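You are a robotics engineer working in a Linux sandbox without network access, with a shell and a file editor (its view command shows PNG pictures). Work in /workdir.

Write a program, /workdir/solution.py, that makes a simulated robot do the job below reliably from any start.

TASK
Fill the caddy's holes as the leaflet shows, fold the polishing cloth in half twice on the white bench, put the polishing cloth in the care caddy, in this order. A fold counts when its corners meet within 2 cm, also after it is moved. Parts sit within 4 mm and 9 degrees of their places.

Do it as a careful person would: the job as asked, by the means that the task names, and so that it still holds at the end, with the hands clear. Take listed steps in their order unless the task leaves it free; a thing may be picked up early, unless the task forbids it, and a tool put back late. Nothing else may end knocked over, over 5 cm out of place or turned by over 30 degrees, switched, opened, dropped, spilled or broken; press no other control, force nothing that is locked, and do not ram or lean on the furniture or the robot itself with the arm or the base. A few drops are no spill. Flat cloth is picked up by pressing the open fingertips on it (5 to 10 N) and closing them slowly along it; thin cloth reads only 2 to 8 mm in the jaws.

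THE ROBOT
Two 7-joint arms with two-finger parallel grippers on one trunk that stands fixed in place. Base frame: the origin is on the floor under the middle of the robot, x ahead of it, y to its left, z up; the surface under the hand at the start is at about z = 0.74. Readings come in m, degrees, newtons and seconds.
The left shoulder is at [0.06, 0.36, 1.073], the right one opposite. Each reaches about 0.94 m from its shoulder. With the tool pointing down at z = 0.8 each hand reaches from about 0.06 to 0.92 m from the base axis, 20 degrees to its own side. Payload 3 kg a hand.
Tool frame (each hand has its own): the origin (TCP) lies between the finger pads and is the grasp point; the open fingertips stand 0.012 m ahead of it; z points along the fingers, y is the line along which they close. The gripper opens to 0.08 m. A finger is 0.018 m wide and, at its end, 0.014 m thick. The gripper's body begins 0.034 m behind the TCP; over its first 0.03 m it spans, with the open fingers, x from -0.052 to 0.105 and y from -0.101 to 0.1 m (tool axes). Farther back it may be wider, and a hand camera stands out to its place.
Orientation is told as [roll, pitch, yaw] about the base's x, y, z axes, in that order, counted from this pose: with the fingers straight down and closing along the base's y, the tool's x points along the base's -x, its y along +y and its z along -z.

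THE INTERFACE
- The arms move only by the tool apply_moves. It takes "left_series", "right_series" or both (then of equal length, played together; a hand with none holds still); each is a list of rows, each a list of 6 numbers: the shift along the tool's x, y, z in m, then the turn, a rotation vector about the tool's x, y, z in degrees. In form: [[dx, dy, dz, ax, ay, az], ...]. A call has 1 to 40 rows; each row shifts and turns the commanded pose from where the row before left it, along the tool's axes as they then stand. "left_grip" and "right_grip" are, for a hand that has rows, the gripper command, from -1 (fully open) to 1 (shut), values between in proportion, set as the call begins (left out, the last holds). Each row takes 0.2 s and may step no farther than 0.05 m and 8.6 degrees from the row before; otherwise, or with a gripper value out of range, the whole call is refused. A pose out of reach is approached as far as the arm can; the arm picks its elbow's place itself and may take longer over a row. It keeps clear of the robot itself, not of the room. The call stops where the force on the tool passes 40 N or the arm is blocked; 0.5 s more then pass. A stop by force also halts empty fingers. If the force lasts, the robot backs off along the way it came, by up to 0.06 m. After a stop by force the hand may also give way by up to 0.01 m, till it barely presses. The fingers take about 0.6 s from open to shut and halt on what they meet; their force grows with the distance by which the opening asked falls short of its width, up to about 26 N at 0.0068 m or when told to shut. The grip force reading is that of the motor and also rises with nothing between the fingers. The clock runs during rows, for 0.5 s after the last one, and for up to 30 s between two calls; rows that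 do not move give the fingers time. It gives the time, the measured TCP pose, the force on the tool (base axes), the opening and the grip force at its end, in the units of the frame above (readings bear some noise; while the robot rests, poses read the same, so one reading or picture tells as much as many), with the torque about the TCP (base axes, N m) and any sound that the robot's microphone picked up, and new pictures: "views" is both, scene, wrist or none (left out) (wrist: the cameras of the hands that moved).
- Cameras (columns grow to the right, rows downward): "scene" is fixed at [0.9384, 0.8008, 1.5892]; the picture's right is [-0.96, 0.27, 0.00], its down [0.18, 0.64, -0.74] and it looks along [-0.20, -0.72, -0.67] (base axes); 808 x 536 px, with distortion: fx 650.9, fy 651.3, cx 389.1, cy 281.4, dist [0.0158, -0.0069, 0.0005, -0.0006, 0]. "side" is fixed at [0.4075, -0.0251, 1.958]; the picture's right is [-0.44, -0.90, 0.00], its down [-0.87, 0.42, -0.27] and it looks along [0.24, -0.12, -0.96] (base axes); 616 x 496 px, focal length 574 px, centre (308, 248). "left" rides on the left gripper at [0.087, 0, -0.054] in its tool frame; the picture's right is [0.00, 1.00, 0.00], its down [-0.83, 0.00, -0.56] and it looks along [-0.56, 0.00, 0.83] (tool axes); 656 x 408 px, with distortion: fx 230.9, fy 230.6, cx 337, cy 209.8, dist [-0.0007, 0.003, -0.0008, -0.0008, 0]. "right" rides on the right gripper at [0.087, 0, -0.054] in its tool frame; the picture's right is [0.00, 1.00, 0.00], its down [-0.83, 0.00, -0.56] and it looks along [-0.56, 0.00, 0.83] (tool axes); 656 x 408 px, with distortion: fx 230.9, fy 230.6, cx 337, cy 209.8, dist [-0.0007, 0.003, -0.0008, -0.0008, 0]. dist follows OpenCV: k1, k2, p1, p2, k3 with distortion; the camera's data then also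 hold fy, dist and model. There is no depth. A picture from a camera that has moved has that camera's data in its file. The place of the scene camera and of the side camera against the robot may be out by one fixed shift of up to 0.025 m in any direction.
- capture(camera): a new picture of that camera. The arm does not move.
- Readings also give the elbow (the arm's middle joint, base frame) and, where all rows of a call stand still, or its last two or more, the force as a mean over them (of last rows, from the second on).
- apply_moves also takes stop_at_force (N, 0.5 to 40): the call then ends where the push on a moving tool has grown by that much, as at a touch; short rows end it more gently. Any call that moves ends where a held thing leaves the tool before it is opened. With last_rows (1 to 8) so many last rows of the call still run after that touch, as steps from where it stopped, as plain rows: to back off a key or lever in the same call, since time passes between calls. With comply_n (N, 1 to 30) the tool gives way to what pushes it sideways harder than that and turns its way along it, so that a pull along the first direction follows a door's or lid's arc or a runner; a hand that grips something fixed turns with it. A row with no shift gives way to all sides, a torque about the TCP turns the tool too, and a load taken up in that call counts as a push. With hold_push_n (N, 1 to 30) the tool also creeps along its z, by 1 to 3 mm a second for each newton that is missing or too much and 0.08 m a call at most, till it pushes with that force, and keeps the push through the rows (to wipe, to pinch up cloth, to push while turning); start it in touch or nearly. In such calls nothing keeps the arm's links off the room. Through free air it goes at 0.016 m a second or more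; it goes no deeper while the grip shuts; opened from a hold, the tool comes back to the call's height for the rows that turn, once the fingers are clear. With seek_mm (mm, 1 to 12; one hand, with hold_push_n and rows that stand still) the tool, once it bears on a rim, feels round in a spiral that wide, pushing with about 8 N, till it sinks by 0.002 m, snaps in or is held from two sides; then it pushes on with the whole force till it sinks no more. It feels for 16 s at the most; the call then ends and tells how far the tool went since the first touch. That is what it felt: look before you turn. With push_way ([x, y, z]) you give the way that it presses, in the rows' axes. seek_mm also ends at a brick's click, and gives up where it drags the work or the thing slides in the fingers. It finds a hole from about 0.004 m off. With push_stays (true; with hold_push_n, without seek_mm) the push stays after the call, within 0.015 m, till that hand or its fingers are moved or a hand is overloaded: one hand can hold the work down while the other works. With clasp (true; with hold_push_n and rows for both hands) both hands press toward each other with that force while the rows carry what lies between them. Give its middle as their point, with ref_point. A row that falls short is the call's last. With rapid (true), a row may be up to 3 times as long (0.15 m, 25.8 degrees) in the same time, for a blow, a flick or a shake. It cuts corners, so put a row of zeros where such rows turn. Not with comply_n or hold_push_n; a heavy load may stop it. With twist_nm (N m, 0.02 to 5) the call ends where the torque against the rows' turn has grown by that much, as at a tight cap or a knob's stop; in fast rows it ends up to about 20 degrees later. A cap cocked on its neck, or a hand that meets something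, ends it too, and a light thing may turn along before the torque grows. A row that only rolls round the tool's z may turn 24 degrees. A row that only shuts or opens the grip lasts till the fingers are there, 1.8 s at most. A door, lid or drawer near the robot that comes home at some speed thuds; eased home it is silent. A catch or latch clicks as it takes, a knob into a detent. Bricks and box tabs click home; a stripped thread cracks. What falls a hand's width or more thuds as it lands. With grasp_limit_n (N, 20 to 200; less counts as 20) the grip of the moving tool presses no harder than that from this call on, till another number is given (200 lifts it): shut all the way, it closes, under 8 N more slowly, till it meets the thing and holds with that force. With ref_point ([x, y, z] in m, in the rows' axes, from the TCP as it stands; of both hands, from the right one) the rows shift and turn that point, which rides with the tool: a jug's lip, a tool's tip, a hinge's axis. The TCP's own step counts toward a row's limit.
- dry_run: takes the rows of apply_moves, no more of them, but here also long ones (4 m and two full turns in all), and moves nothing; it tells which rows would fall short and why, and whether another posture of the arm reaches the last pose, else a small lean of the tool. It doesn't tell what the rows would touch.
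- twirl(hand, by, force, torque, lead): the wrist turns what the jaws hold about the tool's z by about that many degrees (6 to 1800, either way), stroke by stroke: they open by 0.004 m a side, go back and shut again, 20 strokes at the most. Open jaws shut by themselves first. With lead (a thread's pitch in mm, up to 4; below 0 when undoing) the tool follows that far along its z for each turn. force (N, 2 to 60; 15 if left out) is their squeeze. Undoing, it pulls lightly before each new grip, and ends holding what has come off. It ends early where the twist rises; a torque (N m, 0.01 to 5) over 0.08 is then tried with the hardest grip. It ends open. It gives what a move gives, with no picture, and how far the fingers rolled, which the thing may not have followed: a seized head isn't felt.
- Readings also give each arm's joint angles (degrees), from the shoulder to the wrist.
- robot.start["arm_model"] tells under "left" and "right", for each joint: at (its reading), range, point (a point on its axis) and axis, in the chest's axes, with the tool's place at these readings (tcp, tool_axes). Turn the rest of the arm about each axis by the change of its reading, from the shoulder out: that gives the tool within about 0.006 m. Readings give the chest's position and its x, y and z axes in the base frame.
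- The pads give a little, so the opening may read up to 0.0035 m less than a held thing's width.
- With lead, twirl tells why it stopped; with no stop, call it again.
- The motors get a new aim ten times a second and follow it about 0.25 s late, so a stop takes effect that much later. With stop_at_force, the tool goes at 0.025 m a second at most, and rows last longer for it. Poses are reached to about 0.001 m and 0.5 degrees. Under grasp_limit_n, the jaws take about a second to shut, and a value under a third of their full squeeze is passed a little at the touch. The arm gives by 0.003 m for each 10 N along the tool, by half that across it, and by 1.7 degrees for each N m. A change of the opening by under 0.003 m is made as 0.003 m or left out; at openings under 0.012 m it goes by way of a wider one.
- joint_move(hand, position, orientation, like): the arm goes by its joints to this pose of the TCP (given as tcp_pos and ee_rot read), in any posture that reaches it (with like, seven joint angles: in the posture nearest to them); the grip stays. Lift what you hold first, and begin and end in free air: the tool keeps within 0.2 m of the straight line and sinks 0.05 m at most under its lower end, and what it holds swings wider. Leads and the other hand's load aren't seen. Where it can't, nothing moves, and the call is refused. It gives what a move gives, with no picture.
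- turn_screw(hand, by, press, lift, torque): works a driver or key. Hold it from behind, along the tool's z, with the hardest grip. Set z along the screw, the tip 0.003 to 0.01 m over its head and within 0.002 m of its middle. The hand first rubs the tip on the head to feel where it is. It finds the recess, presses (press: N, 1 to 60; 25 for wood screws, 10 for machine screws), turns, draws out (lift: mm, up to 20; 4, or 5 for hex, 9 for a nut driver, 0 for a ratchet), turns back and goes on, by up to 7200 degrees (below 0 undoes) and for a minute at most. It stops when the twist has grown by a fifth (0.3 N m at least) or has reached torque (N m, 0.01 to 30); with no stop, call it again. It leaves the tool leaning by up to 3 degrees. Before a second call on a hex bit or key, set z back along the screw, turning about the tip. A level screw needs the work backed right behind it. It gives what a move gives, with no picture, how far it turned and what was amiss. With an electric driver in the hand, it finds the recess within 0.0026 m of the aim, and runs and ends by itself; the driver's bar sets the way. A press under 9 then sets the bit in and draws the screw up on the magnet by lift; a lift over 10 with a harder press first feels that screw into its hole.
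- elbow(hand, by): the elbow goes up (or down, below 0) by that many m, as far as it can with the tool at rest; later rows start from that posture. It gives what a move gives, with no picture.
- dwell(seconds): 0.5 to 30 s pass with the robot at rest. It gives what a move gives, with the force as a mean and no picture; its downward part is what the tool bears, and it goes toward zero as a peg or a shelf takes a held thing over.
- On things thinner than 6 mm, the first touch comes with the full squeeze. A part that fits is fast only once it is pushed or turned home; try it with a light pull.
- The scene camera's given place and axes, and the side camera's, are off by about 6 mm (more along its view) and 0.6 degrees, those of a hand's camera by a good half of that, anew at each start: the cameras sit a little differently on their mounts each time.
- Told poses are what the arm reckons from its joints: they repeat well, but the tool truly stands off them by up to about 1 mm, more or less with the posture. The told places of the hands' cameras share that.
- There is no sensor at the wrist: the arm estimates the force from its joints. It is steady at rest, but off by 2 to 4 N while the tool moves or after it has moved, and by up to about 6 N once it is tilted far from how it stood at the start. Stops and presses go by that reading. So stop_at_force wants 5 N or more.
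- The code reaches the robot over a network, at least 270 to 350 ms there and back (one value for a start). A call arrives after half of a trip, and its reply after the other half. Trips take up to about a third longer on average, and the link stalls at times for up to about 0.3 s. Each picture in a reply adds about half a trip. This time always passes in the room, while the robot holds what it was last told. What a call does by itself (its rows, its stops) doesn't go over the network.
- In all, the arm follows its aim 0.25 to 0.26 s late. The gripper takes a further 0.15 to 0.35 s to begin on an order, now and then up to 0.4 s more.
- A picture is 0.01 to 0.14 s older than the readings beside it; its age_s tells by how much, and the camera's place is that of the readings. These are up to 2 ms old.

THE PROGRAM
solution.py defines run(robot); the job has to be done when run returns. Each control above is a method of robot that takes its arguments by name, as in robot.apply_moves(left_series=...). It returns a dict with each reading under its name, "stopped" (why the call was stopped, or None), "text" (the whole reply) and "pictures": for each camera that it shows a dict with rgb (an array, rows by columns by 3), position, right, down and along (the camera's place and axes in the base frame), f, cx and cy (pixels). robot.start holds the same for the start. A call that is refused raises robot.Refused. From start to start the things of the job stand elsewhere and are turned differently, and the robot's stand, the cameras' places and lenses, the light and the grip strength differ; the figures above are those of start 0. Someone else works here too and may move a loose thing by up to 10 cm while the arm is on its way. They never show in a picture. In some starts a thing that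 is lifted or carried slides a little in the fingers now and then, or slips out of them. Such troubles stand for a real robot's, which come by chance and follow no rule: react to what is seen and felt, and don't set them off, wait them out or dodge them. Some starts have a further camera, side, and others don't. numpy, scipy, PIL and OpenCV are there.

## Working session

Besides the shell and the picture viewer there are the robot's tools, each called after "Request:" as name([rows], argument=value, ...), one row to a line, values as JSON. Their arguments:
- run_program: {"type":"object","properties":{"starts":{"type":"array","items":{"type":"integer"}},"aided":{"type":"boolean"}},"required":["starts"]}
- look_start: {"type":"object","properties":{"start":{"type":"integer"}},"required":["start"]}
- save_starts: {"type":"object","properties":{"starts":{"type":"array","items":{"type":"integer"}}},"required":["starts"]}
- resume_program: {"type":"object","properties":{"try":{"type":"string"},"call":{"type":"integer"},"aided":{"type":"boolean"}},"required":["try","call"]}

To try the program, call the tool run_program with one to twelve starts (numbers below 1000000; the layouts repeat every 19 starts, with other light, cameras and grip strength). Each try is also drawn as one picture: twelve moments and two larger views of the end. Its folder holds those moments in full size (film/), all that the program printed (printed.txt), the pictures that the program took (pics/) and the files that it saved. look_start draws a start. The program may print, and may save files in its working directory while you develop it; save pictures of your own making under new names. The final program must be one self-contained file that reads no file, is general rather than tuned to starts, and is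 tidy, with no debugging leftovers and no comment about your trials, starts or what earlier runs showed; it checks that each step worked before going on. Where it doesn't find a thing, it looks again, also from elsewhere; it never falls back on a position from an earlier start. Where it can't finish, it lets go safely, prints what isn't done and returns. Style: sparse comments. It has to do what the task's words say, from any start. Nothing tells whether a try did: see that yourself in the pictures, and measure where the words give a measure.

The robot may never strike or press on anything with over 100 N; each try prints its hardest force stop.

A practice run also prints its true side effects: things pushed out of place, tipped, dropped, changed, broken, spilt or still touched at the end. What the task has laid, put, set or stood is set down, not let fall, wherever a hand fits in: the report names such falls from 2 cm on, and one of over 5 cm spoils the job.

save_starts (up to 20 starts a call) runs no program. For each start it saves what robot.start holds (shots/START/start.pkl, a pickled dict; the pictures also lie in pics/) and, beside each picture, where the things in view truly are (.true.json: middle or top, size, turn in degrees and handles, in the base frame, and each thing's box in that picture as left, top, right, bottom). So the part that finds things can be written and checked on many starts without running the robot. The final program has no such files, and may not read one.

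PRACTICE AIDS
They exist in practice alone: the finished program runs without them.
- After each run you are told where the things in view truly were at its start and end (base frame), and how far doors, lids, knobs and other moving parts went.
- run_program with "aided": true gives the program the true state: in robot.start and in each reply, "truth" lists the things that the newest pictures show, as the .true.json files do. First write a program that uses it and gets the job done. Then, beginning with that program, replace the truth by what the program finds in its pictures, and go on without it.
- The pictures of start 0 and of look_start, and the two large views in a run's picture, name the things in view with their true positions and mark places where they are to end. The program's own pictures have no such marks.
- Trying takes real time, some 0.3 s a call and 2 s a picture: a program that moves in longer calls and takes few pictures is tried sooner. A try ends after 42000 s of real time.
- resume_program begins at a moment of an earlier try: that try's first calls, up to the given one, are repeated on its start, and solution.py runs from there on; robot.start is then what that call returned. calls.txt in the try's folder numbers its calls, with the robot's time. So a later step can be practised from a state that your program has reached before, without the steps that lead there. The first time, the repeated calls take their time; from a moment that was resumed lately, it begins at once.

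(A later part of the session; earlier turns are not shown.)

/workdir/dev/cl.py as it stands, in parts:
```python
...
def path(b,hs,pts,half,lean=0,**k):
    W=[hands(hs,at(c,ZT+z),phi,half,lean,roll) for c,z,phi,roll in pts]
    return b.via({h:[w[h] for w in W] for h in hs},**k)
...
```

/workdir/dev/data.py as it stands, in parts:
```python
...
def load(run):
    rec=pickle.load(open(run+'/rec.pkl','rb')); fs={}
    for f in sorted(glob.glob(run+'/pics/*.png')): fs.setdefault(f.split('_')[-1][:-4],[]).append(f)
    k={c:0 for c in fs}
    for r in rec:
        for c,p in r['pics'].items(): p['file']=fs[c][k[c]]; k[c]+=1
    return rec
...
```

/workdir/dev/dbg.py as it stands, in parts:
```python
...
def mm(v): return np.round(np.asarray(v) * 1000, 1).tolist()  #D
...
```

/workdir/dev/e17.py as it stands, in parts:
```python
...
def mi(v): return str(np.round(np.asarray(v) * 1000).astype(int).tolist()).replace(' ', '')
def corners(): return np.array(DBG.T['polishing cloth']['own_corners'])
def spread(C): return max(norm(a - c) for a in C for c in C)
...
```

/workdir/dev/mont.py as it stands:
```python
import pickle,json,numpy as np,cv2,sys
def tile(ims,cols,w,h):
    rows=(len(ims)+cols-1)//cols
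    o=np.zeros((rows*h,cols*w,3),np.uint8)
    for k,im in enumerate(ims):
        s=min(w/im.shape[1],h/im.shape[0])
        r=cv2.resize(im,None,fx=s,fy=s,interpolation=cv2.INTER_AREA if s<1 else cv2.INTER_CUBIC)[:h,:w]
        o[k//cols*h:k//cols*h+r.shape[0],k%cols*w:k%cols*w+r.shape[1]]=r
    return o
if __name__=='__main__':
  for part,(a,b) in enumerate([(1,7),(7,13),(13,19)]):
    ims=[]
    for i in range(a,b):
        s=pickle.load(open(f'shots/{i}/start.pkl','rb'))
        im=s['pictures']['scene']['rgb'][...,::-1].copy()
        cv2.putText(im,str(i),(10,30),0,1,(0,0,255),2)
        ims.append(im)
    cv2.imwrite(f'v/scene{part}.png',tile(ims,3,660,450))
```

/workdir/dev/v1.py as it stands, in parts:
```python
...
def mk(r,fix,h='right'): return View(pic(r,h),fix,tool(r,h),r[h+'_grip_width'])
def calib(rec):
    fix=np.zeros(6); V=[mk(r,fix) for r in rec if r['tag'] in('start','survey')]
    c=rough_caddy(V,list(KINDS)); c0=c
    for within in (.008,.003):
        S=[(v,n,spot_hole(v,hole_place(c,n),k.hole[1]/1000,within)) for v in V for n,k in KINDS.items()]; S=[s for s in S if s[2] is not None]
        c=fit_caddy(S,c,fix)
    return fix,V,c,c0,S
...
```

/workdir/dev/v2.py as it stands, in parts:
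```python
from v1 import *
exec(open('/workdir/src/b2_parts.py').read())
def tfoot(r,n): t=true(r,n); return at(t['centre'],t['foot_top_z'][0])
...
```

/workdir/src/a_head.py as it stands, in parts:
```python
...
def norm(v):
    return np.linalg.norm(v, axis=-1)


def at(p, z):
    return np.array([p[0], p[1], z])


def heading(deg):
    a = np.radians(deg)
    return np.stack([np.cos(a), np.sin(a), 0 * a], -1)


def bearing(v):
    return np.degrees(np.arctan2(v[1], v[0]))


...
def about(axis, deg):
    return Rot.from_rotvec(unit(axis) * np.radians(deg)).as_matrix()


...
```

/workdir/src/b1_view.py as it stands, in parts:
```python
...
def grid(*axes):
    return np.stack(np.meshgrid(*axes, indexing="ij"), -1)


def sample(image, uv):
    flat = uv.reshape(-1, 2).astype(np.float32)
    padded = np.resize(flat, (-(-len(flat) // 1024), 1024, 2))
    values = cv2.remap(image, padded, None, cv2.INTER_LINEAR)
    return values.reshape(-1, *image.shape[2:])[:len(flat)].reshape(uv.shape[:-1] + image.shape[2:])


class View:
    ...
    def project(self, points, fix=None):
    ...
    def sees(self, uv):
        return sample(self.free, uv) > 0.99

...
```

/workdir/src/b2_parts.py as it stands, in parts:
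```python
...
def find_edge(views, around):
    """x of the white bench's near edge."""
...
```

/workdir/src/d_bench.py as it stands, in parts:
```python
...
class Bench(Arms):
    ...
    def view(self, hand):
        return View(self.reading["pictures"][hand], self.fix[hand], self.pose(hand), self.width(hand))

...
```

```bash
cd /workdir; grep -E ' (lift|arc|loose|iron|part|apart|lay|hoist) ' runs/022_start96/log.txt | cut -c1-200 | awk 'NR<4 || NR>6'; echo; grep -E ' (lift|arc|loose|iron|part) ' runs/022_start101/log.txt | cut -c1-200 | sed -n '5,14p'; python - <<'E'
import pickle,numpy as np
M=pickle.load(open('/workdir/shots/0/start.pkl','rb'))['arm_model']
for h in M:
  if h in('left','right'): print(h,M[h]['range'])
E
cat dev/lay.py | head -20
```

```text
  hoist l [0.5867, 0.3215, 0.9095] [0.2, -0.1, -160.1] F [-3.3, -0.8, -0.2] w 0.0018 48.7 J [-4, 11, 8, 131, -2, 38, -155]  
  hoist r [0.342, 0.2292, 0.9099] [0.0, 0.2, 20.3] F [1.2, 0.7, 0.0] w 0.0018 48.7 J [46, 30, 21, 103, -14, 50, 53]  
  lay l [0.6458, 0.1652, 0.7606] [-0.3, 0.3, -160.0] F [-3.2, -2.9, 0.0] w 0.0018 51.5 J [12, 41, 6, 110, -9, 30, -136]  
  lay l [0.646, 0.1668, 0.8409] [-0.3, 0.3, -159.9] F [-1.2, -2.0, -0.2] w 0.0504 55.2 J [10, 31, 8, 112, -8, 37, -136]  
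  lay r [0.3987, 0.0758, 0.8413] [-0.1, 0.0, 19.9] F [1.6, -0.7, -0.1] w 0.0499 55.2 J [33, 23, 18, 127, -14, 32, 42]  
  lay l [0.6461, 0.1668, 0.9002] [-0.3, 0.3, -159.9] F [-1.5, -0.5, -0.8] w 0.0504 56.4 J [11, 24, 8, 112, -5, 44, -138]  
  lay r [0.399, 0.0756, 0.9017] [-0.1, 0.0, 19.9] F [1.3, 0.0, -0.3] w 0.0499 56.4 J [31, 16, 21, 127, -9, 39, 38]  
  apart l [0.587, 0.4472, 0.9804] [0.0, -0.3, -70.0] F [-1.4, -1.1, 0.3] w 0.0504 60.2 J [-1, 4, -8, 128, 1, 48, -80]  
  apart r [0.479, -0.0237, 0.9614] [-0.1, 0.1, 110.1] F [-1.5, -0.5, 0.9] w 0.0499 60.2 J [19, 7, 20, 128, -3, 46, -69]  
  part l [0.3688, 0.1936, 0.7686] [25.1, -9.1, -74.5] F [-0.3, -0.6, -1.3] w 0.0621 86.3 J [23, 17, 2, 152, -142, 17, 94]  
  part l [0.3616, 0.19, 0.7646] [25.6, -9.0, -74.5] F [-1.0, -0.6, -0.7] w 0.0439 87.8 J [24, 17, 3, 153, -141, 19, 95]  
  part l [0.3538, 0.1871, 0.7608] [25.1, -9.1, -74.0] F [1.1, -0.5, -1.7] w 0.026 89.7 J [24, 17, 4, 154, -141, 19, 96]  
  part l [0.3538, 0.1871, 0.7608] [25.1, -9.1, -74.0] F [1.1, -0.5, -1.7] w 0.0131 91.1 J [24, 17, 4, 154, -141, 19, 96]  
  part l [0.3538, 0.1871, 0.7609] [25.1, -9.1, -74.0] F [1.1, -0.5, -1.6] w 0.0018 93.0 J [24, 17, 4, 154, -141, 19, 96]  
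  lift r [0.4641, 0.1013, 0.8623] [0.2, -3.0, 110.1] F [-1.2, -1.3, 1.3] w 0.0021 96.7 J [26, 29, 22, 114, -13, 38, -54]  
  lift l [0.4212, 0.2125, 0.8832] [0.3, -10.3, -70.3] F [0.3, -2.1, -0.2] w 0.0016 96.7 J [40, 16, -30, 132, -148, -33, 95]  
  arc r [0.5863, 0.1481, 0.7651] [-0.2, -3.0, 109.7] F [-1.6, 0.8, 0.7] w 0.0021 100.9 J [30, 58, 17, 78, -16, 45, -58]  
  arc l [0.5627, 0.2658, 0.7593] [0.1, -9.9, -69.9] F [-0.9, -0.3, -0.3] w 0.0016 100.9 J [4, 47, 1, 97, -164, -33, 102]  
  loose r [0.595, 0.1506, 0.7651] [-0.2, -3.0, 110.2] F [-0.5, 1.3, 0.3] w 0.0242 102.7 J [31, 59, 17, 75, -16, 47, -60]  
  loose l [0.5677, 0.2675, 0.7589] [0.3, -10.4, -70.0] F [-1.3, -1.7, -0.2] w 0.0237 102.7 J [3, 47, 1, 96, -164, -33, 101]  
!! short loose  ['[-3,-2,0]', '[-7,-2,-1]'] [0, 0]
  iron r [0.6108, 0.1579, 0.7655] [-0.1, -3.0, 110.1] F [-1.1, -0.4, 0.7] w 0.0239 104.0 J [31, 63, 17, 69, -16, 50, -61]  
  iron l [0.5744, 0.2699, 0.7579] [1.1, -10.3, -69.8] F [-2.3, -2.9, -1.1] w 0.0237 104.0 J [4, 48, 0, 95, -164, -33, 101]  
!! short iron  ['[-23,-7,0]', '[-36,-12,-2]'] [0, 1]
  iron l [0.5724, 0.2704, 0.7767] [1.7, -10.8, -69.9] F [0.0, -2.1, -1.0] w 0.0237 105.2 J [4, 45, 0, 98, -163, -33, 100]  
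  iron r [0.6109, 0.1575, 0.805] [-0.1, -3.0, 110.1] F [1.8, -0.8, 0.8] w 0.0239 105.2 J [30, 58, 18, 71, -16, 52, -61]  
  iron l [0.5716, 0.2705, 0.7867] [2.2, -10.7, -70.0] F [-1.0, -1.1, -0.2] w 0.0237 106.2 J [4, 43, 0, 99, -163, -33, 100]  
  iron r [0.6106, 0.1567, 0.8351] [0.0, -2.9, 110.1] F [0.6, 0.9, 1.4] w 0.0239 106.2 J [30, 55, 18, 72, -15, 54, -61]  
  iron l [0.5698, 0.2706, 0.798] [2.7, -11.2, -70.1] F [-2.6, 0.5, -1.2] w 0.0237 107.3 J [4, 41, 0, 100, -163, -33, 100]  
  iron l [0.5637, 0.2828, 0.811] [3.3, -11.1, -69.2] F [-1.3, -1.1, -1.1] w 0.0798 109.3 J [3, 38, -1, 103, -162, -32, 99]  

  part l [0.4036, 0.1114, 0.7606] [25.1, -8.7, -74.4] F [-0.2, 0.7, -0.5] w 0.0023 113.6 J [30, 24, 3, 142, -122, 16, 79]  
  lift r [0.51, 0.0245, 0.8612] [0.1, -3.1, 110.2] F [-0.8, -0.2, 0.6] w 0.0027 117.3 J [14, 27, 26, 119, -15, 37, -61]  
  lift l [0.4674, 0.1351, 0.8801] [0.4, -10.0, -69.7] F [-0.2, 0.7, 1.9] w 0.0023 117.3 J [-15, 6, 43, 149, 7, 19, -49]  
  arc r [0.6409, 0.0757, 0.7652] [0.0, -3.1, 109.7] F [0.7, -0.4, 1.0] w 0.0027 121.6 J [21, 58, 20, 80, -19, 45, -64]  
  arc l [0.6143, 0.1922, 0.7599] [-0.1, -10.2, -70.2] F [-1.3, 2.5, 4.7] w 0.0023 121.6 J [-9, 39, 22, 122, -16, 17, -47]  
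  loose r [0.651, 0.0814, 0.7647] [0.1, -3.1, 109.7] F [0.1, -0.2, 0.2] w 0.0237 123.5 J [22, 60, 20, 75, -19, 48, -65]  
  loose l [0.6255, 0.1961, 0.7602] [-0.1, -10.2, -70.2] F [-0.1, 2.4, 0.6] w 0.0244 123.5 J [-10, 40, 22, 120, -16, 18, -48]  
  iron r [0.6881, 0.0935, 0.7659] [0.0, -2.7, 110.2] F [-0.5, 0.5, 1.2] w 0.0237 125.1 J [24, 68, 19, 58, -18, 56, -68]  
  iron l [0.6612, 0.2097, 0.7598] [-0.1, -9.6, -69.8] F [-0.5, 0.1, 2.4] w 0.0244 125.1 J [-10, 43, 22, 113, -16, 23, -50]  
  iron l [0.6614, 0.2102, 0.8402] [0.0, -9.6, -69.7] F [-0.5, 1.7, -0.6] w 0.0244 126.9 J [-14, 33, 27, 116, -12, 30, -51]  
left [[-164.0, 164.0], [-99.0, 99.0], [-164.0, 164.0], [6.0, 174.0], [-164.0, 164.0], [-33.0, 179.0], [-209.0, 119.0]]
right [[-164.0, 164.0], [-99.0, 99.0], [-164.0, 164.0], [6.0, 174.0], [-164.0, 164.0], [-33.0, 179.0], [-209.0, 119.0]]
import json,glob,numpy as np
def truth(s):
    o={}
    for f in sorted(glob.glob(f'/workdir/shots/{s}/pics/*.true.json')):
        T=json.load(open(f)); T=T if isinstance(T,list) else T['things']
        for t in T: o[t['name']+('T' if 'top' in t else '')]=t
    return o
if __name__=='__main__':
  for s in range(19):
    T=truth(s); P=lambda n:np.array(T[n].get('centre',T[n].get('top')))
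    ymax=max(P(n)[1] for n in T if any(k in n for k in('bottle','crayon','brush','touch')))
    lf=[n for n in T if 'leaf' in n][0]
    print(s,'x0 %.2f by %.2f'%(P('white benchT')[0]-.33,P('white benchT')[1]),'cloth',P('polishing cloth')[:2].round(2),'holder',P('marker holder')[:2].round(2),round(T['marker holder'].get('yaw',0)),'caddy',P('care caddy')[:2].round(2),round(T['care caddy'].get('yaw',0)),'leaf',P(lf)[:2].round(2),round(T[lf].get('yaw',0)),'partsy %.2f'%ymax)
```

```bash
cd /workdir; cat dev/data.py dev/v1.py dev/fake.py dev/z_parts.py | cut -c1-220; grep -n -A28 'def find_leaflet' src/b2_parts.py; grep -n -A22 'def find_edge' src/b2_parts.py
```

```text
import pickle,glob,json,cv2,numpy as np
def load(run):
    rec=pickle.load(open(run+'/rec.pkl','rb')); fs={}
    for f in sorted(glob.glob(run+'/pics/*.png')): fs.setdefault(f.split('_')[-1][:-4],[]).append(f)
    k={c:0 for c in fs}
    for r in rec:
        for c,p in r['pics'].items(): p['file']=fs[c][k[c]]; k[c]+=1
    return rec
def pic(r,c='right'): return {**r['pics'][c],'rgb':cv2.imread(r['pics'][c]['file'])[...,::-1].copy()}
def true(r,name): return next(t for n,t in r['truth'].items() if all(w in n for w in name.split()) and ('holder' in name or 'holder' not in n) and 'centre' in t)
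import sys,time; sys.path.insert(0,'/workdir/dev')
from data import *
exec(''.join(open('/workdir/'+f).read() for f in ['src/a_head.py','dev/dbg.py','src/b1_view.py']))
def tool(r,h='right'): return np.array(r[h+'_tcp_pos']),Rot.from_euler('xyz',r[h+'_ee_rot'],degrees=True).as_matrix()@DOWN
def mk(r,fix,h='right'): return View(pic(r,h),fix,tool(r,h),r[h+'_grip_width'])
def calib(rec):
    fix=np.zeros(6); V=[mk(r,fix) for r in rec if r['tag'] in('start','survey')]
    c=rough_caddy(V,list(KINDS)); c0=c
    for within in (.008,.003):
        S=[(v,n,spot_hole(v,hole_place(c,n),k.hole[1]/1000,within)) for v in V for n,k in KINDS.items()]; S=[s for s in S if s[2] is not None]
        c=fit_caddy(S,c,fix)
    return fix,V,c,c0,S
if __name__=='__main__':
  for run in sys.argv[1:]:
    rec=load(run); t0=time.time(); fix,V,c,c0,S=calib(rec); t=true(rec[5],'caddy')
    print(run[-3:],mm(c0[:2]-t['centre'][:2]),mm(c[:2]-t['centre'][:2]),round(wrap(c[2]-90-t['yaw']),1),len(S),'rms %.2f'%DBG.res.std(),mm(fix),'%.1fs'%(time.time()-t0))
    empty=list(KINDS); out=[]
    for r in rec[6:]:
        if r['tag'].startswith('carry') and r['right_grip_width']>.005:
            n=r['tag'][6:]; v=mk(r,fix); g=hole_place(c,n); uv=spot_hole(v,g,KINDS[n].hole[1]/1000,.004)
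            if uv is None: out.append(None); continue
            d=v.rays(uv)[0]; e=v.place()[0]; out.append(mm((e+d*(RIM-e[2])/d[2]-g)[:2]))
    print('    ',out)
# kinematic stand-in to catch programming errors: python dev/fake.py START
import sys,pickle,os,numpy as np,importlib.util
sys.path.insert(0,'/workdir/dev')
from lay import truth
from scipy.spatial.transform import Rotation as Rot
R0=np.diag([-1.,1,-1]); n=int(sys.argv[1])
class F:
    class Refused(Exception): pass
    def __init__(s):
        s.start=pickle.load(open(f'/workdir/shots/{n%19}/start.pkl','rb')); s.start['truth']=list(truth(n%19).values()); s.r=dict(s.start)
    def dry_run(s,**k):
        assert len(next(iter(k.values())))<=40; return {'text':'every row is in reach'}
    def apply_moves(s,**k):
        r=s.r=dict(s.r); r['stopped']=None; r['text']=''; r['pictures']={c:p for c,p in s.start['pictures'].items() if c in('left','right')} if k.get('views') else {}; ls={len(k[h+'_series']) for h in('left','right') if 
        for h in('left','right'):
            if h+'_series' not in k: continue
            p=np.array(r[h+'_tcp_pos']); R=Rot.from_euler('xyz',r[h+'_ee_rot'],degrees=True).as_matrix()@R0
            for w in k[h+'_series']:
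                assert np.linalg.norm(w[:3])<=.05 and np.linalg.norm(w[3:])<=8.6
                p=p+R@w[:3]; R=R@Rot.from_rotvec(w[3:],degrees=True).as_matrix()
            r[h+'_tcp_pos']=p.round(4).tolist(); r[h+'_ee_rot']=Rot.from_matrix(R@R0).as_euler('xyz',degrees=True).round(1).tolist()
            if h+'_grip' in k: assert abs(k[h+'_grip'])<=1; r[h+'_grip_width']=max(.002,round((1-k[h+'_grip'])*.04,4))
        r['clock']+=.2*min(ls)+.8; return r
os.makedirs(f'/tmp/f_start{n}',exist_ok=True); os.chdir(f'/tmp/f_start{n}'); open('log.txt','w')
sp=importlib.util.spec_from_file_location('s','/workdir/solution.py'); m=importlib.util.module_from_spec(sp); sp.loader.exec_module(m); m.run(F())
print(''.join(l for l in open('log.txt') if len(sys.argv)>2 or not l.startswith(' ') or 'File' in l))


def run(robot):
    try:
        job = Filler(robot); DBG.tag = 'start'; DBG.see(robot.start); DBG.tag = 'survey'
        job.survey()
        for name in KINDS:
            job.stow(name); DBG.part('## seated %.0f' % job.reading['clock'], name, hole_place(job.caddy, name, SOCKET), Z, 0)
        job.park('right')
    except Exception: L('!! crash', traceback.format_exc())
163:def find_leaflet(views):
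164-    """Balls covering the leaflet's sloping face, from features matched between the views."""
165-    sift, matcher, marks, points = cv2.SIFT_create(contrastThreshold=0.02), cv2.BFMatcher(), [], []
166-    for view in views:
167-        grey = np.uint8(np.clip(view.rgb.mean(2) * 170, 0, 255))
168-        keys, codes = sift.detectAndCompute(grey, np.uint8(view.free))
169-        marks.append((view.place()[0], view.rays(np.array([k.pt for k in keys])), codes))
170-    for i, (a, rays_a, codes_a) in enumerate(marks):
171-        for b, rays_b, codes_b in marks[:i]:
172-            for m, second in matcher.knnMatch(codes_a, codes_b, k=2):
173-                u, v = rays_a[m.queryIdx], rays_b[m.trainIdx]
174-                if m.distance < 0.85 * second.distance and u @ v < 0.995:
175-                    s, t = np.linalg.lstsq(np.c_[u, -v], b - a, rcond=None)[0]
176-                    if min(s, t) > 0.05 and norm(a + s * u - b - t * v) < 0.003:
177-                        points.append(a + s * u)
178-    points = np.reshape(points, (-1, 3))
179-    points = points[(abs(points - [0.95, 0, 0.885]) < [0.3, 0.55, 0.125]).all(1)]
180-    best = []
181-    for yaw in np.arange(-30, 30.1, 1.0):
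182-        feet = points @ heading(yaw) - (points[:, 2] - BENCH) * LEAFLET_SLOPE
183-        for foot in feet:
184-            best = max(best, points[abs(feet - foot) < 0.004], key=len)
185-            if len(best) == (abs(feet - foot) < 0.004).sum():
186-                ahead, offset = heading(yaw), foot
187-    if len(best) < 12:
188-        return None
189-    left = np.cross(Z, ahead)
190-    lo, hi = np.percentile(best @ left, [3, 97])
191-    DBG.leaf = (len(best), len(points), bearing(ahead), ahead * offset + left * (lo + hi) / 2, hi - lo, np.linalg.lstsq(np.c_[best[:, 2], best @ left, np.ones(len(best))], best @ ahead, rcond=None)[0][0])  #D
196:def find_edge(views, around):
197-    """x of the white bench's near edge."""
198-    xs, ys = np.arange(0.17, 0.66, 0.001), np.arange(-0.25, 0.25, 0.01) + around
199-    points, found = grid(xs, ys, [BENCH])[:, :, 0], []
200-    for view in views:
201-        uv = view.project(points)
202-        light = sample(view.rgb, uv).min(2)
203-        step = np.roll(light, -2, 0) - np.roll(light, 2, 0)
204-        lit = ndimage.minimum_filter1d(sample(view.like("white"), uv), 9, axis=0)
205-        for j, y in enumerate(ys):
206-            peaks = np.flatnonzero((step[:, j] > 0.15) & (np.roll(lit[:, j], -9) > 0.4) & np.roll(view.sees(uv[:, j]), 6)
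207-                                   & (step[:, j] == ndimage.maximum_filter1d(step[:, j], 11)))
208-            found += [(xs[i - 4:i + 5] @ step[i - 4:i + 5, j] / step[i - 4:i + 5, j].sum(), y) for i in peaks if 4 < i < len(xs) - 12]
209-    found = np.reshape(found, (-1, 2))
210-    close = max((found[abs(found[:, 0] - x) < 0.004] for x in found[:, 0]), key=len, default=[])
211-    return np.median(close[:, 0]) if len(close) >= 12 else None
```

```bash
cd /workdir; cat src/e_fill.py
```

```text
# lean: of the hand when the part stands upright; foot: the part's foot in tool axes.
Grip = namedtuple("Grip", "lean foot")
Stance = namedtuple("Stance", "score p R foot axis")
PROBES = [(0, 0), (2.5, 0), (-2.5, 0), (0, 2.5), (0, -2.5), (2.6, 2.6), (-2.6, -2.6), (2.6, -2.6), (-2.6, 2.6),
          (5, 0), (-5, 0), (0, 5), (0, -5)]


def grips(name, axis):
    hold = Z * KINDS[name].hold[0] / 1000
    if axis[2] > 0.99:
        return [Grip(lean, -hold @ ori(0, lean)) for lean in (0, -12, 12, -24, 24, -36, 32, -48, 42, 52)]
    found = []
    for lean in (48, 58, -62, -70, -78, 75, -88, 88):
        tilt = np.radians(90 - abs(lean))
        short = max(0.0, TIP * np.cos(tilt) + 0.01 * np.sin(tilt) + 0.001 - radius(name))
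        found.append(Grip(lean, (X * short * np.sign(lean) - hold) @ ori(0, lean)))
    return found


def stances(hand, foot, axis, grip, opening, balls):
    """Hand poses that have the part at this pose, the roomiest first."""
    if axis[2] > 0.99:
        turns = [ori(yaw, grip.lean) for yaw in np.arange(*yaw_range(hand, foot), 10)]
    else:
        turns = [about(np.cross(Z, axis), np.degrees(np.arccos(axis[2]))) @ ori(bearing(axis) + 180 * (grip.lean < 0), grip.lean)]
    near, found = balls[norm(balls[:, :3] - foot) < 0.35], []
    for R in turns:
        p = foot - R @ grip.foot
        slack = min(ease(hand, p, R), ease(hand, p + Z * 0.1, R))
        gap = hand_gap(p, R, opening, near) if slack > 0.002 else -1
        if gap > 0:
            found.append(Stance(min(gap, 0.018) + 2 * min(gap, 0.008) + 0.3 * min(slack, 0.05), p, R, foot, axis))
    return sorted(found, key=lambda s: -s.score)


class Filler(Bench):
    """Puts the parts into the caddy's holes."""

    def free_spots(self, balls):
        spots = grid(np.arange(self.edge + 0.1, 0.72, 0.03), np.arange(-0.15, 0.26, 0.03), [BENCH]).reshape(-1, 3)
        room = norm(spots[:, None, :2] - balls[:, :2]).min(1)
        room[norm(spots[:, :2] - self.caddy[:2]) < 0.2] = 0
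        return spots[np.argsort(0.1 * norm(spots - [0.6, 0, BENCH]) - np.minimum(room, 0.12))[:2]]

    def destinations(self, hand, name, grip):
        """Stances at the part's hole, or else at a free spot where it can be gripped anew."""
        balls, opening = self.balls(name), KINDS[name].hold[1] / 1000 + 0.012
        found = stances(hand, hole_place(self.caddy, name, SOCKET), Z, grip, opening, balls)
        if found:
            return found
        spots = self.free_spots(balls)
        goals = [(s, Z, 0.1) for s in spots]
        if abs(grip.lean) > 55:
            goals += [(spots[0] + Z * radius(name) - heading(a) * 0.05, heading(a), 0.2) for a in (-60, -90, -120)]
        found = [s._replace(score=s.score - cost) for foot, axis, cost in goals for s in stances(hand, foot, axis, grip, opening, balls)]
        return sorted(found, key=lambda s: -s.score)

    def route(self, hand, stops):
        way, last = [], self.pose(hand)
        for stop in stops:
            way += sweep(hand, (at(last[0], max(last[0][2], 0.95)), last[1]), (at(stop.p, 0.95), stop.R), 90) + [(stop.p, stop.R)]
            last = stop.p, stop.R
        return way

    def plan(self, name):
        foot, axis = self.parts[name]
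        balls, opening = self.balls(name), KINDS[name].hold[1] / 1000 + 0.022
        for hand in ("right", "left"):
            options = []
            for grip in grips(name, axis):
                sources = stances(hand, foot, axis, grip, opening, balls)
                for goal in self.destinations(hand, name, grip)[:12] if sources else []:
                    for source in sources:
                        turning = len(sweep(hand, source[1:3], goal[1:3], 30)) + len(sweep(hand, self.pose(hand), source[1:3], 30)) / 2
                        options.append((source.score + goal.score - 1e-4 * abs(grip.lean) - 6e-4 * turning, grip, source, goal))
            options.sort(key=lambda o: -o[0])
            while options:
                _, grip, source, goal = options[0]
                if self.reaches(hand, self.route(hand, [source, goal])):
                    L('# plan', name, hand, grip.lean, round(source.score, 3), round(goal.score, 3), goal.foot)  #D
                    return hand, grip, source
                L('# no reach', hand, grip.lean)  #D
                bad = 2 if not self.reaches(hand, self.route(hand, [source])) else 3
                options = [o for o in options if o[1] is not grip or angle_between(o[bad].R, options[0][bad].R) > 25]
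        raise Trouble(f"no way was found to grip the {name}")

    def pick(self, name, checked):
        """Grip the part; return the hand and the grip, or None if it is not where it was seen."""
        hand, grip, stance = self.plan(name)
        width, p, R = KINDS[name].hold[1] / 1000, stance.p, stance.R
        DBG.tag = 'hover ' + name  #D
        self.park("left" if hand == "right" else "right")
        if not self.travel(hand, at(p, max(0.895, p[2] + 0.06)), R, grip=width + 0.022, views="wrist"):
            return None
        foot, _, quality = refine_part([self.view(hand)], name, stance.foot, stance.axis)
        DBG.part('hover', name, foot, _, quality)  #D
        off = norm(foot - stance.foot)
        if quality < (0.15 if checked else 0.3) or (off > (0.003 if hand == "right" else 0.008) and not checked):
            return None
        if hand == "right" and stance.axis[2] > 0.99 and off < 0.003:
            p = p + (foot - stance.foot) / 2
        DBG.tag = 'down ' + name  #D
        if self.go(hand, p, R, step=0.02, stop_at_force=12) or self.go(hand, p, R, step=0.005, stop_at_force=8):
            self.rest([hand], 1, grip=0.0)
            if abs(self.width(hand) - width + 0.001) < 0.005:
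                return hand, grip
            self.rest([hand], 1, grip=width + 0.022)
        self.shift([hand], Z * 0.08, step=0.02)
        return None

    def holds(self, hand):
        return self.width(hand) > 0.008 and "left the tool" not in (self.reading["stopped"] or "")

    def carry(self, hand, name, grip, lying):
        """Bring the part over its destination; return the stance there, or None if the part was lost."""
        DBG.tag = 'carry ' + name  #D
        self.shift([hand], Z * 0.035, step=0.012)
        for attempt in range(6):
            if not self.holds(hand):
                return None
            load = (name, grip.foot, Z @ ori(0, grip.lean))
            goals = sorted(self.destinations(hand, name, grip)[:12], key=lambda s: 6e-4 * len(sweep(hand, self.pose(hand), s[1:3], 30)) - s.score)
            goal = next((s for s in goals if self.reaches(hand, self.route(hand, [s]))), None)
            if goal is None:
                break
            eye = goal.p + Z * 0.11 + goal.R @ CAMERA
            ahead, slant = np.cross(goal.R[:, 1], Z), np.radians(10 + max(grip.lean, 0.65 * grip.lean))
            back = np.clip((eye - goal.foot) @ ahead + (eye[2] - RIM) * np.tan(slant), -0.1, 0.06)
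            if not any(self.travel(hand, goal.p + Z * 0.11 - ahead * b, goal.R, load, views="wrist") or not self.holds(hand) for b in (back, 0)):
                continue
            if not self.holds(hand):
                return None
            view = self.view(hand)
            p, R = view.tool
            foot, axis = held_pose(view, name, p + R @ load[1], R @ load[2])
            DBG.part('held %s' % (DBG.held,), name, foot, axis, 0)  #D
            swing = np.degrees(np.arcsin(np.cross(R @ load[2], axis) @ R[:, 1]))
            if abs(swing) > (3 if lying else 10):
                grip = Grip(grip.lean + swing, (foot - p) @ R)
                continue
            slide = (p + R @ load[1] - foot) @ axis
            goal = goal._replace(p=goal.p + goal.axis * slide * (slide > 0.004))
            if goal.foot[2] != SOCKET or hand == "left":
                return goal
            before = self.caddy
            if not self.find_caddy([view]):
                self.shift([hand], Z * 0.06)
                views = self.look_at(hole_place(self.caddy, name), load, 1.03)
                self.find_caddy(views) or self.find_caddy(views, rough_caddy(views, [n for n in KINDS if n not in self.seated], before[2]))
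                if attempt < 1 or norm(self.caddy[:2] - before[:2]) > 0.008:
                    continue
                self.travel(hand, goal.p + Z * 0.11, goal.R, load)
            hole = hole_place(self.caddy, name, SOCKET)
            DBG.hole(name, hole)  #D
            return goal._replace(p=goal.p + hole - goal.foot, foot=hole) if self.holds(hand) else None
        if self.holds(hand):
            raise Trouble(f"the {name} could not be brought to its hole")
        return None

    def sink(self, hand, p, R, rim):
        """Lower the held part toward p till it bears on something; return the height left over p."""
        for _ in range(3):
            self.go(hand, p - Z * 0.004, R, step=0.003, stop_at_force=6)
            left = self.pose(hand)[0][2] - p[2]
            if not 0.004 < left < rim - 0.005 or not self.holds(hand):
                break
        return left

    def set_down(self, hand, name, goal):
        """Lower the part into its hole, feeling round the rim for it, or onto the bench."""
        DBG.tag = 'in ' + name  #D
        rim = RIM - SOCKET if goal.foot[2] == SOCKET else 0.02
        ahead, start = unit(np.cross(goal.R[:, 1], Z)), rim + 0.005
        self.follow({hand: [(goal.p + Z * z, goal.R) for z in (0.11, rim + 0.025)]}, step=0.025)
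        for a, b in PROBES:
            if not self.holds(hand):
                return False
            aim = goal.p + (ahead * a + goal.R[:, 1] * b) / 1000
            if self.pose(hand)[0][2] < aim[2] + start:
                self.go(hand, at(self.pose(hand)[0], aim[2] + start), goal.R)
            self.go(hand, aim + Z * start, goal.R, step=0.005, stop_at_force=8)
            left = self.sink(hand, aim, goal.R, start - 0.005)
            L('# probe', name, a, b, mm(left))  #D
            if left < start - 0.014 or goal.foot[2] != SOCKET:
                return self.holds(hand)
            start = max(start, left + 0.006)
        return False

    def stow(self, name):
        checked = False
        for _ in range(8):
            spot = self.parts[name][0]
            if self.parts[name][1][2] > 0.99 and norm((spot - hole_place(self.caddy, name))[:2]) < 0.004:
                del self.parts[name]
                self.seated.append(name)
                return
            held = self.pick(name, checked)
            if held:
                hand, grip = held
                lying = self.parts.pop(name)[1][2] < 0.99
                for _ in range(3):
                    goal = self.carry(hand, name, grip, lying)
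                    if not goal or self.set_down(hand, name, goal) or not self.holds(hand):
                        break
                else:
                    raise Trouble(f"the {name} did not go into its hole")
                spot, placed = self.pose(hand)[0], self.holds(hand)
                DBG.tag = 'up ' + name  #D
                self.rest([hand], 1, grip=KINDS[name].hold[1] / 1000 + 0.012)
                self.go(hand, at(spot, max(0.91, spot[2] + 0.03)), self.pose(hand)[1], step=0.025, views="wrist")
                if placed:
                    self.parts[name], spot = (goal.foot, goal.axis), goal.foot
                    if spot[2] == SOCKET and refine_part([self.view(hand)], name, spot, Z, 0.002)[2] > 0.22:
                        continue
            self.search(name, spot)
            checked = True
        raise Trouble(f"the {name} could not be stowed")
```

```bash
cd /workdir; python dev/lay.py; sed -n 191,196p src/b2_parts.py; cat > src/b3_cloth.py <<'E'


def outline(view, near, z=FLAT, reach=0.26):
    """Border points of the cloth around a spot, seen from above, and its area; no points if it is not there."""
    cell = 0.001
    span = np.arange(-reach, reach, cell)
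    points = at(near, z) + grid(span, span, [0.0])[:, :, 0]
    uv = view.project(points)
    tone = sample(view.tone, uv)
    green = (tone[..., 0] < -0.2) & (tone[..., 1] < 0.15 - 0.2 * tone[..., 0]) & (tone[..., 1] > -0.25) & view.sees(uv)
    green = cv2.morphologyEx(np.uint8(green), cv2.MORPH_OPEN, np.ones((2, 2), np.uint8), anchor=(0, 0))
    border = max(cv2.findContours(green, cv2.RETR_EXTERNAL, cv2.CHAIN_APPROX_NONE)[0], key=cv2.contourArea, default=np.zeros((0, 1, 2), int))
    return points[border[:, 0, 1], border[:, 0, 0]], cv2.contourArea(border) * cell ** 2 if len(border) else 0.0


def corner(border, toward):
    """The corner that points to that bearing, where the two edges beside it meet."""
    tip = border[(border @ heading(toward)).argmax()]
    gap, side = norm(border - tip), (border - tip) @ heading(toward + 90)
    normals, offsets = [], []
    for sign in (-1, 1):
        edge = border[(gap > 0.006) & (gap < 0.03) & (sign * side > 0), :2]
        if len(edge) < 8:
            return tip
        normals.append(np.linalg.svd(edge - edge.mean(0), full_matrices=False)[2][1])
        offsets.append(normals[-1] @ edge.mean(0))
    meet = at(np.linalg.lstsq(normals, offsets, rcond=None)[0], tip[2])
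    return meet if norm(meet - tip) < 0.006 else tip


def corners(border, yaw):
    """Near-left, near-right, far-right and far-left corner of a cloth that lies roughly along that bearing."""
    turned = cv2.minAreaRect(np.float32(border[:, :2]))[2]
    yaw += (turned - yaw + 45) % 90 - 45
    return np.array([corner(border, yaw + a) for a in (135, 225, 315, 45)])
E
sed -i 's/^BENCH, TRAY, SOCKET, HOLDER_TOP, RIM = .*/BENCH, FLAT, TRAY, SOCKET, HOLDER_TOP, RIM = 0.740, 0.7415, 0.746, 0.748, 0.760, 0.7745/' src/a_head.py
cat > dev/v11.py <<'E'
import sys; sys.path.insert(0,'/workdir/dev')
from v1 import *
exec(open('/workdir/src/b2_parts.py').read()); exec(open('/workdir/src/b3_cloth.py').read())
def mi(v): return str(np.round(np.asarray(v) * 1000).astype(int).tolist()).replace(' ', '')
for run in sys.argv[1:]:
    rec=load(run); fix,V,c,c0,S=calib(rec); e=rec[5]['truth']['white benchT']['top'][0]-.35
    print(run[-3:],'edge',mm(find_edge(V,0)-e))
    for r in rec:
        if r['tag'] not in('flat','strip','lift','square'): continue
        C=np.array(r['truth']['polishing cloth']['own_corners']); v=mk(r,fix); al=bearing(C[3]-C[0]) if r['tag']=='flat' else 18
        b,A=outline(v,C.mean(0)); K=corners(b,al); Q=about(Z,al)[:,:2]
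        if r['tag']=='flat': print('  flat',mm((K-C)@Q),round(A,4),mm(find_edge([v],C[:,1].mean())-e))
        if r['tag']=='strip': print('  strip near',mi((C[[1,2]]-K[0])@Q),'far',mi((C[[0,3]]-K[3])@Q),'K',mi((K-K[0])@Q),round(A,4),mm(find_edge([v],C[:,1].mean())-e))
        if r['tag']=='lift': print('  lift',mi((C[[0,3]]-corner(b,al+45))@Q))
E
python dev/v11.py runs/022_start{1,20,39,58,6,25,44,101}
```

```text
    DBG.leaf = (len(best), len(points), bearing(ahead), ahead * offset + left * (lo + hi) / 2, hi - lo, np.linalg.lstsq(np.c_[best[:, 2], best @ left, np.ones(len(best))], best @ ahead, rcond=None)[0][0])  #D
    rise = (ahead * LEAFLET_SLOPE + Z) * 0.1325
    return slab_balls(at(ahead * offset + left * (lo + hi) / 2, BENCH) + rise, rise, left * max(0.43 - (hi - lo) / 2, 0.23), 0.004)


def find_edge(views, around):
rt1 edge 1.4
  flat [[0.1, -5.0], [-0.4, -0.1], [1.3, -0.5], [-1.0, -3.9]] 0.0876 0.7
  strip near [[0,1],[-7,-9]] far [[3,2],[-7,-7]] K [[0,0],[-11,-142],[294,-149],[300,-2]] 0.0435 0.7
t20 edge 1.2
  flat [[2.7, -3.3], [0.8, -0.1], [2.3, -0.4], [1.7, -2.6]] 0.0882 2.7
  strip near [[2,1],[-2,-6]] far [[1,0],[-8,-9]] K [[0,0],[-8,-143],[300,-148],[304,-2]] 0.0437 2.1
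  lift [[1,1],[0,-13]]
t39 edge 0.1
  flat [[0.0, -4.1], [-1.0, 0.3], [2.0, -0.5], [-0.6, -2.9]] 0.0878 0.3
  strip near [[2,1],[-3,-7]] far [[2,1],[-7,-9]] K [[0,0],[4,-143],[310,-122],[302,22]] 0.0436 1.1
  lift [[3,1],[-2,-9]]
t58 edge 0.8
  flat [[1.1, -3.8], [-0.3, -0.1], [1.8, -1.2], [-0.3, -3.8]] 0.0876 1.5
  strip near [[2,2],[-5,-8]] far [[2,2],[-8,-7]] K [[0,0],[-18,-142],[289,-164],[302,-18]] 0.0436 1.6
  lift [[3,3],[0,-11]]
rt6 edge 1.3
  flat [[0.2, -6.0], [-0.5, -0.2], [-3.1, 0.6], [-1.9, -3.4]] 0.0871 1.2
  strip near [[1,1],[-3,-7]] far [[4,0],[-4,-9]] K [[0,0],[-7,-144],[298,-146],[301,0]] 0.0431 1.5
  lift [[4,2],[1,-8]]
t25 edge 0.9
  flat [[-0.6, -3.5], [-1.2, -0.8], [-2.1, -1.2], [-0.7, -3.2]] 0.0882 0.9
  strip near [[2,2],[-5,-8]] far [[2,1],[-8,-8]] K [[0,0],[-9,-143],[298,-147],[303,-1]] 0.0439 1.4
  lift [[8,8],[7,-6]]
t44 edge 2.5
  flat [[0.7, -5.4], [-0.4, -1.0], [-2.2, -1.6], [-0.1, -3.9]] 0.0878 2.1
  strip near [[3,2],[-3,-5]] far [[2,2],[-6,-7]] K [[0,0],[4,-144],[309,-125],[303,20]] 0.0437 2.1
  lift [[4,4],[11,-10]]
101 edge 0.6
  flat [[-0.1, -5.1], [-1.0, -0.7], [-2.2, -0.5], [-1.4, -4.8]] 0.0876 0.9
  strip near [[-1,4],[-8,-8]] far [[2,2],[-8,-6]] K [[0,0],[-8,-141],[299,-137],[299,9]] 0.0434 1.6
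  lift [[4,3],[-1,-10]]Traceback (most recent call last):
  File "/workdir/dev/lay.py", line 12, in <module>
    lf=[n for n in T if 'leaf' in n][0]
       ~~~~~~~~~~~~~~~~~~~~~~~~~~~~~^^^
IndexError: list index out of range
```

```bash
cd /workdir; cat > dev/v12.py <<'E'
import sys; sys.path.insert(0,'/workdir/dev')
from v1 import *
from mont import tile
exec(open('/workdir/src/b2_parts.py').read()); exec(open('/workdir/src/b3_cloth.py').read())
ims=[]
for run in sys.argv[2:]:
    rec=load(run); fix,V,c,c0,S=calib(rec)
    for r in rec:
        if r['tag'] not in sys.argv[1].split(',') or 'right' not in r['pics']: continue
        C=np.array(r['truth']['polishing cloth']['own_corners']); v=mk(r,fix); c=at(C.mean(0),FLAT); b,A=outline(v,c)
        s=np.arange(.2,-.2,-.0007); P=c+grid(s,s,[0.])[:,:,0]; im=np.uint8(np.clip(sample(v.rgb,v.project(P))*190,0,255))[...,::-1].copy()
        px=lambda p:(int((c[1]+.2-p[1])/.0007),int((c[0]+.2-p[0])/.0007))
        for p in b: cv2.circle(im,px(p),0,(0,255,255))
        for p in C: cv2.circle(im,px(p),2,(0,0,255),-1)
        ims.append(im)
cv2.imwrite('/workdir/v/a.png',tile(ims,3,572,572))
E
python dev/v12.py flat,strip,lift runs/022_start{20,6}
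```

```text
(no output)
```

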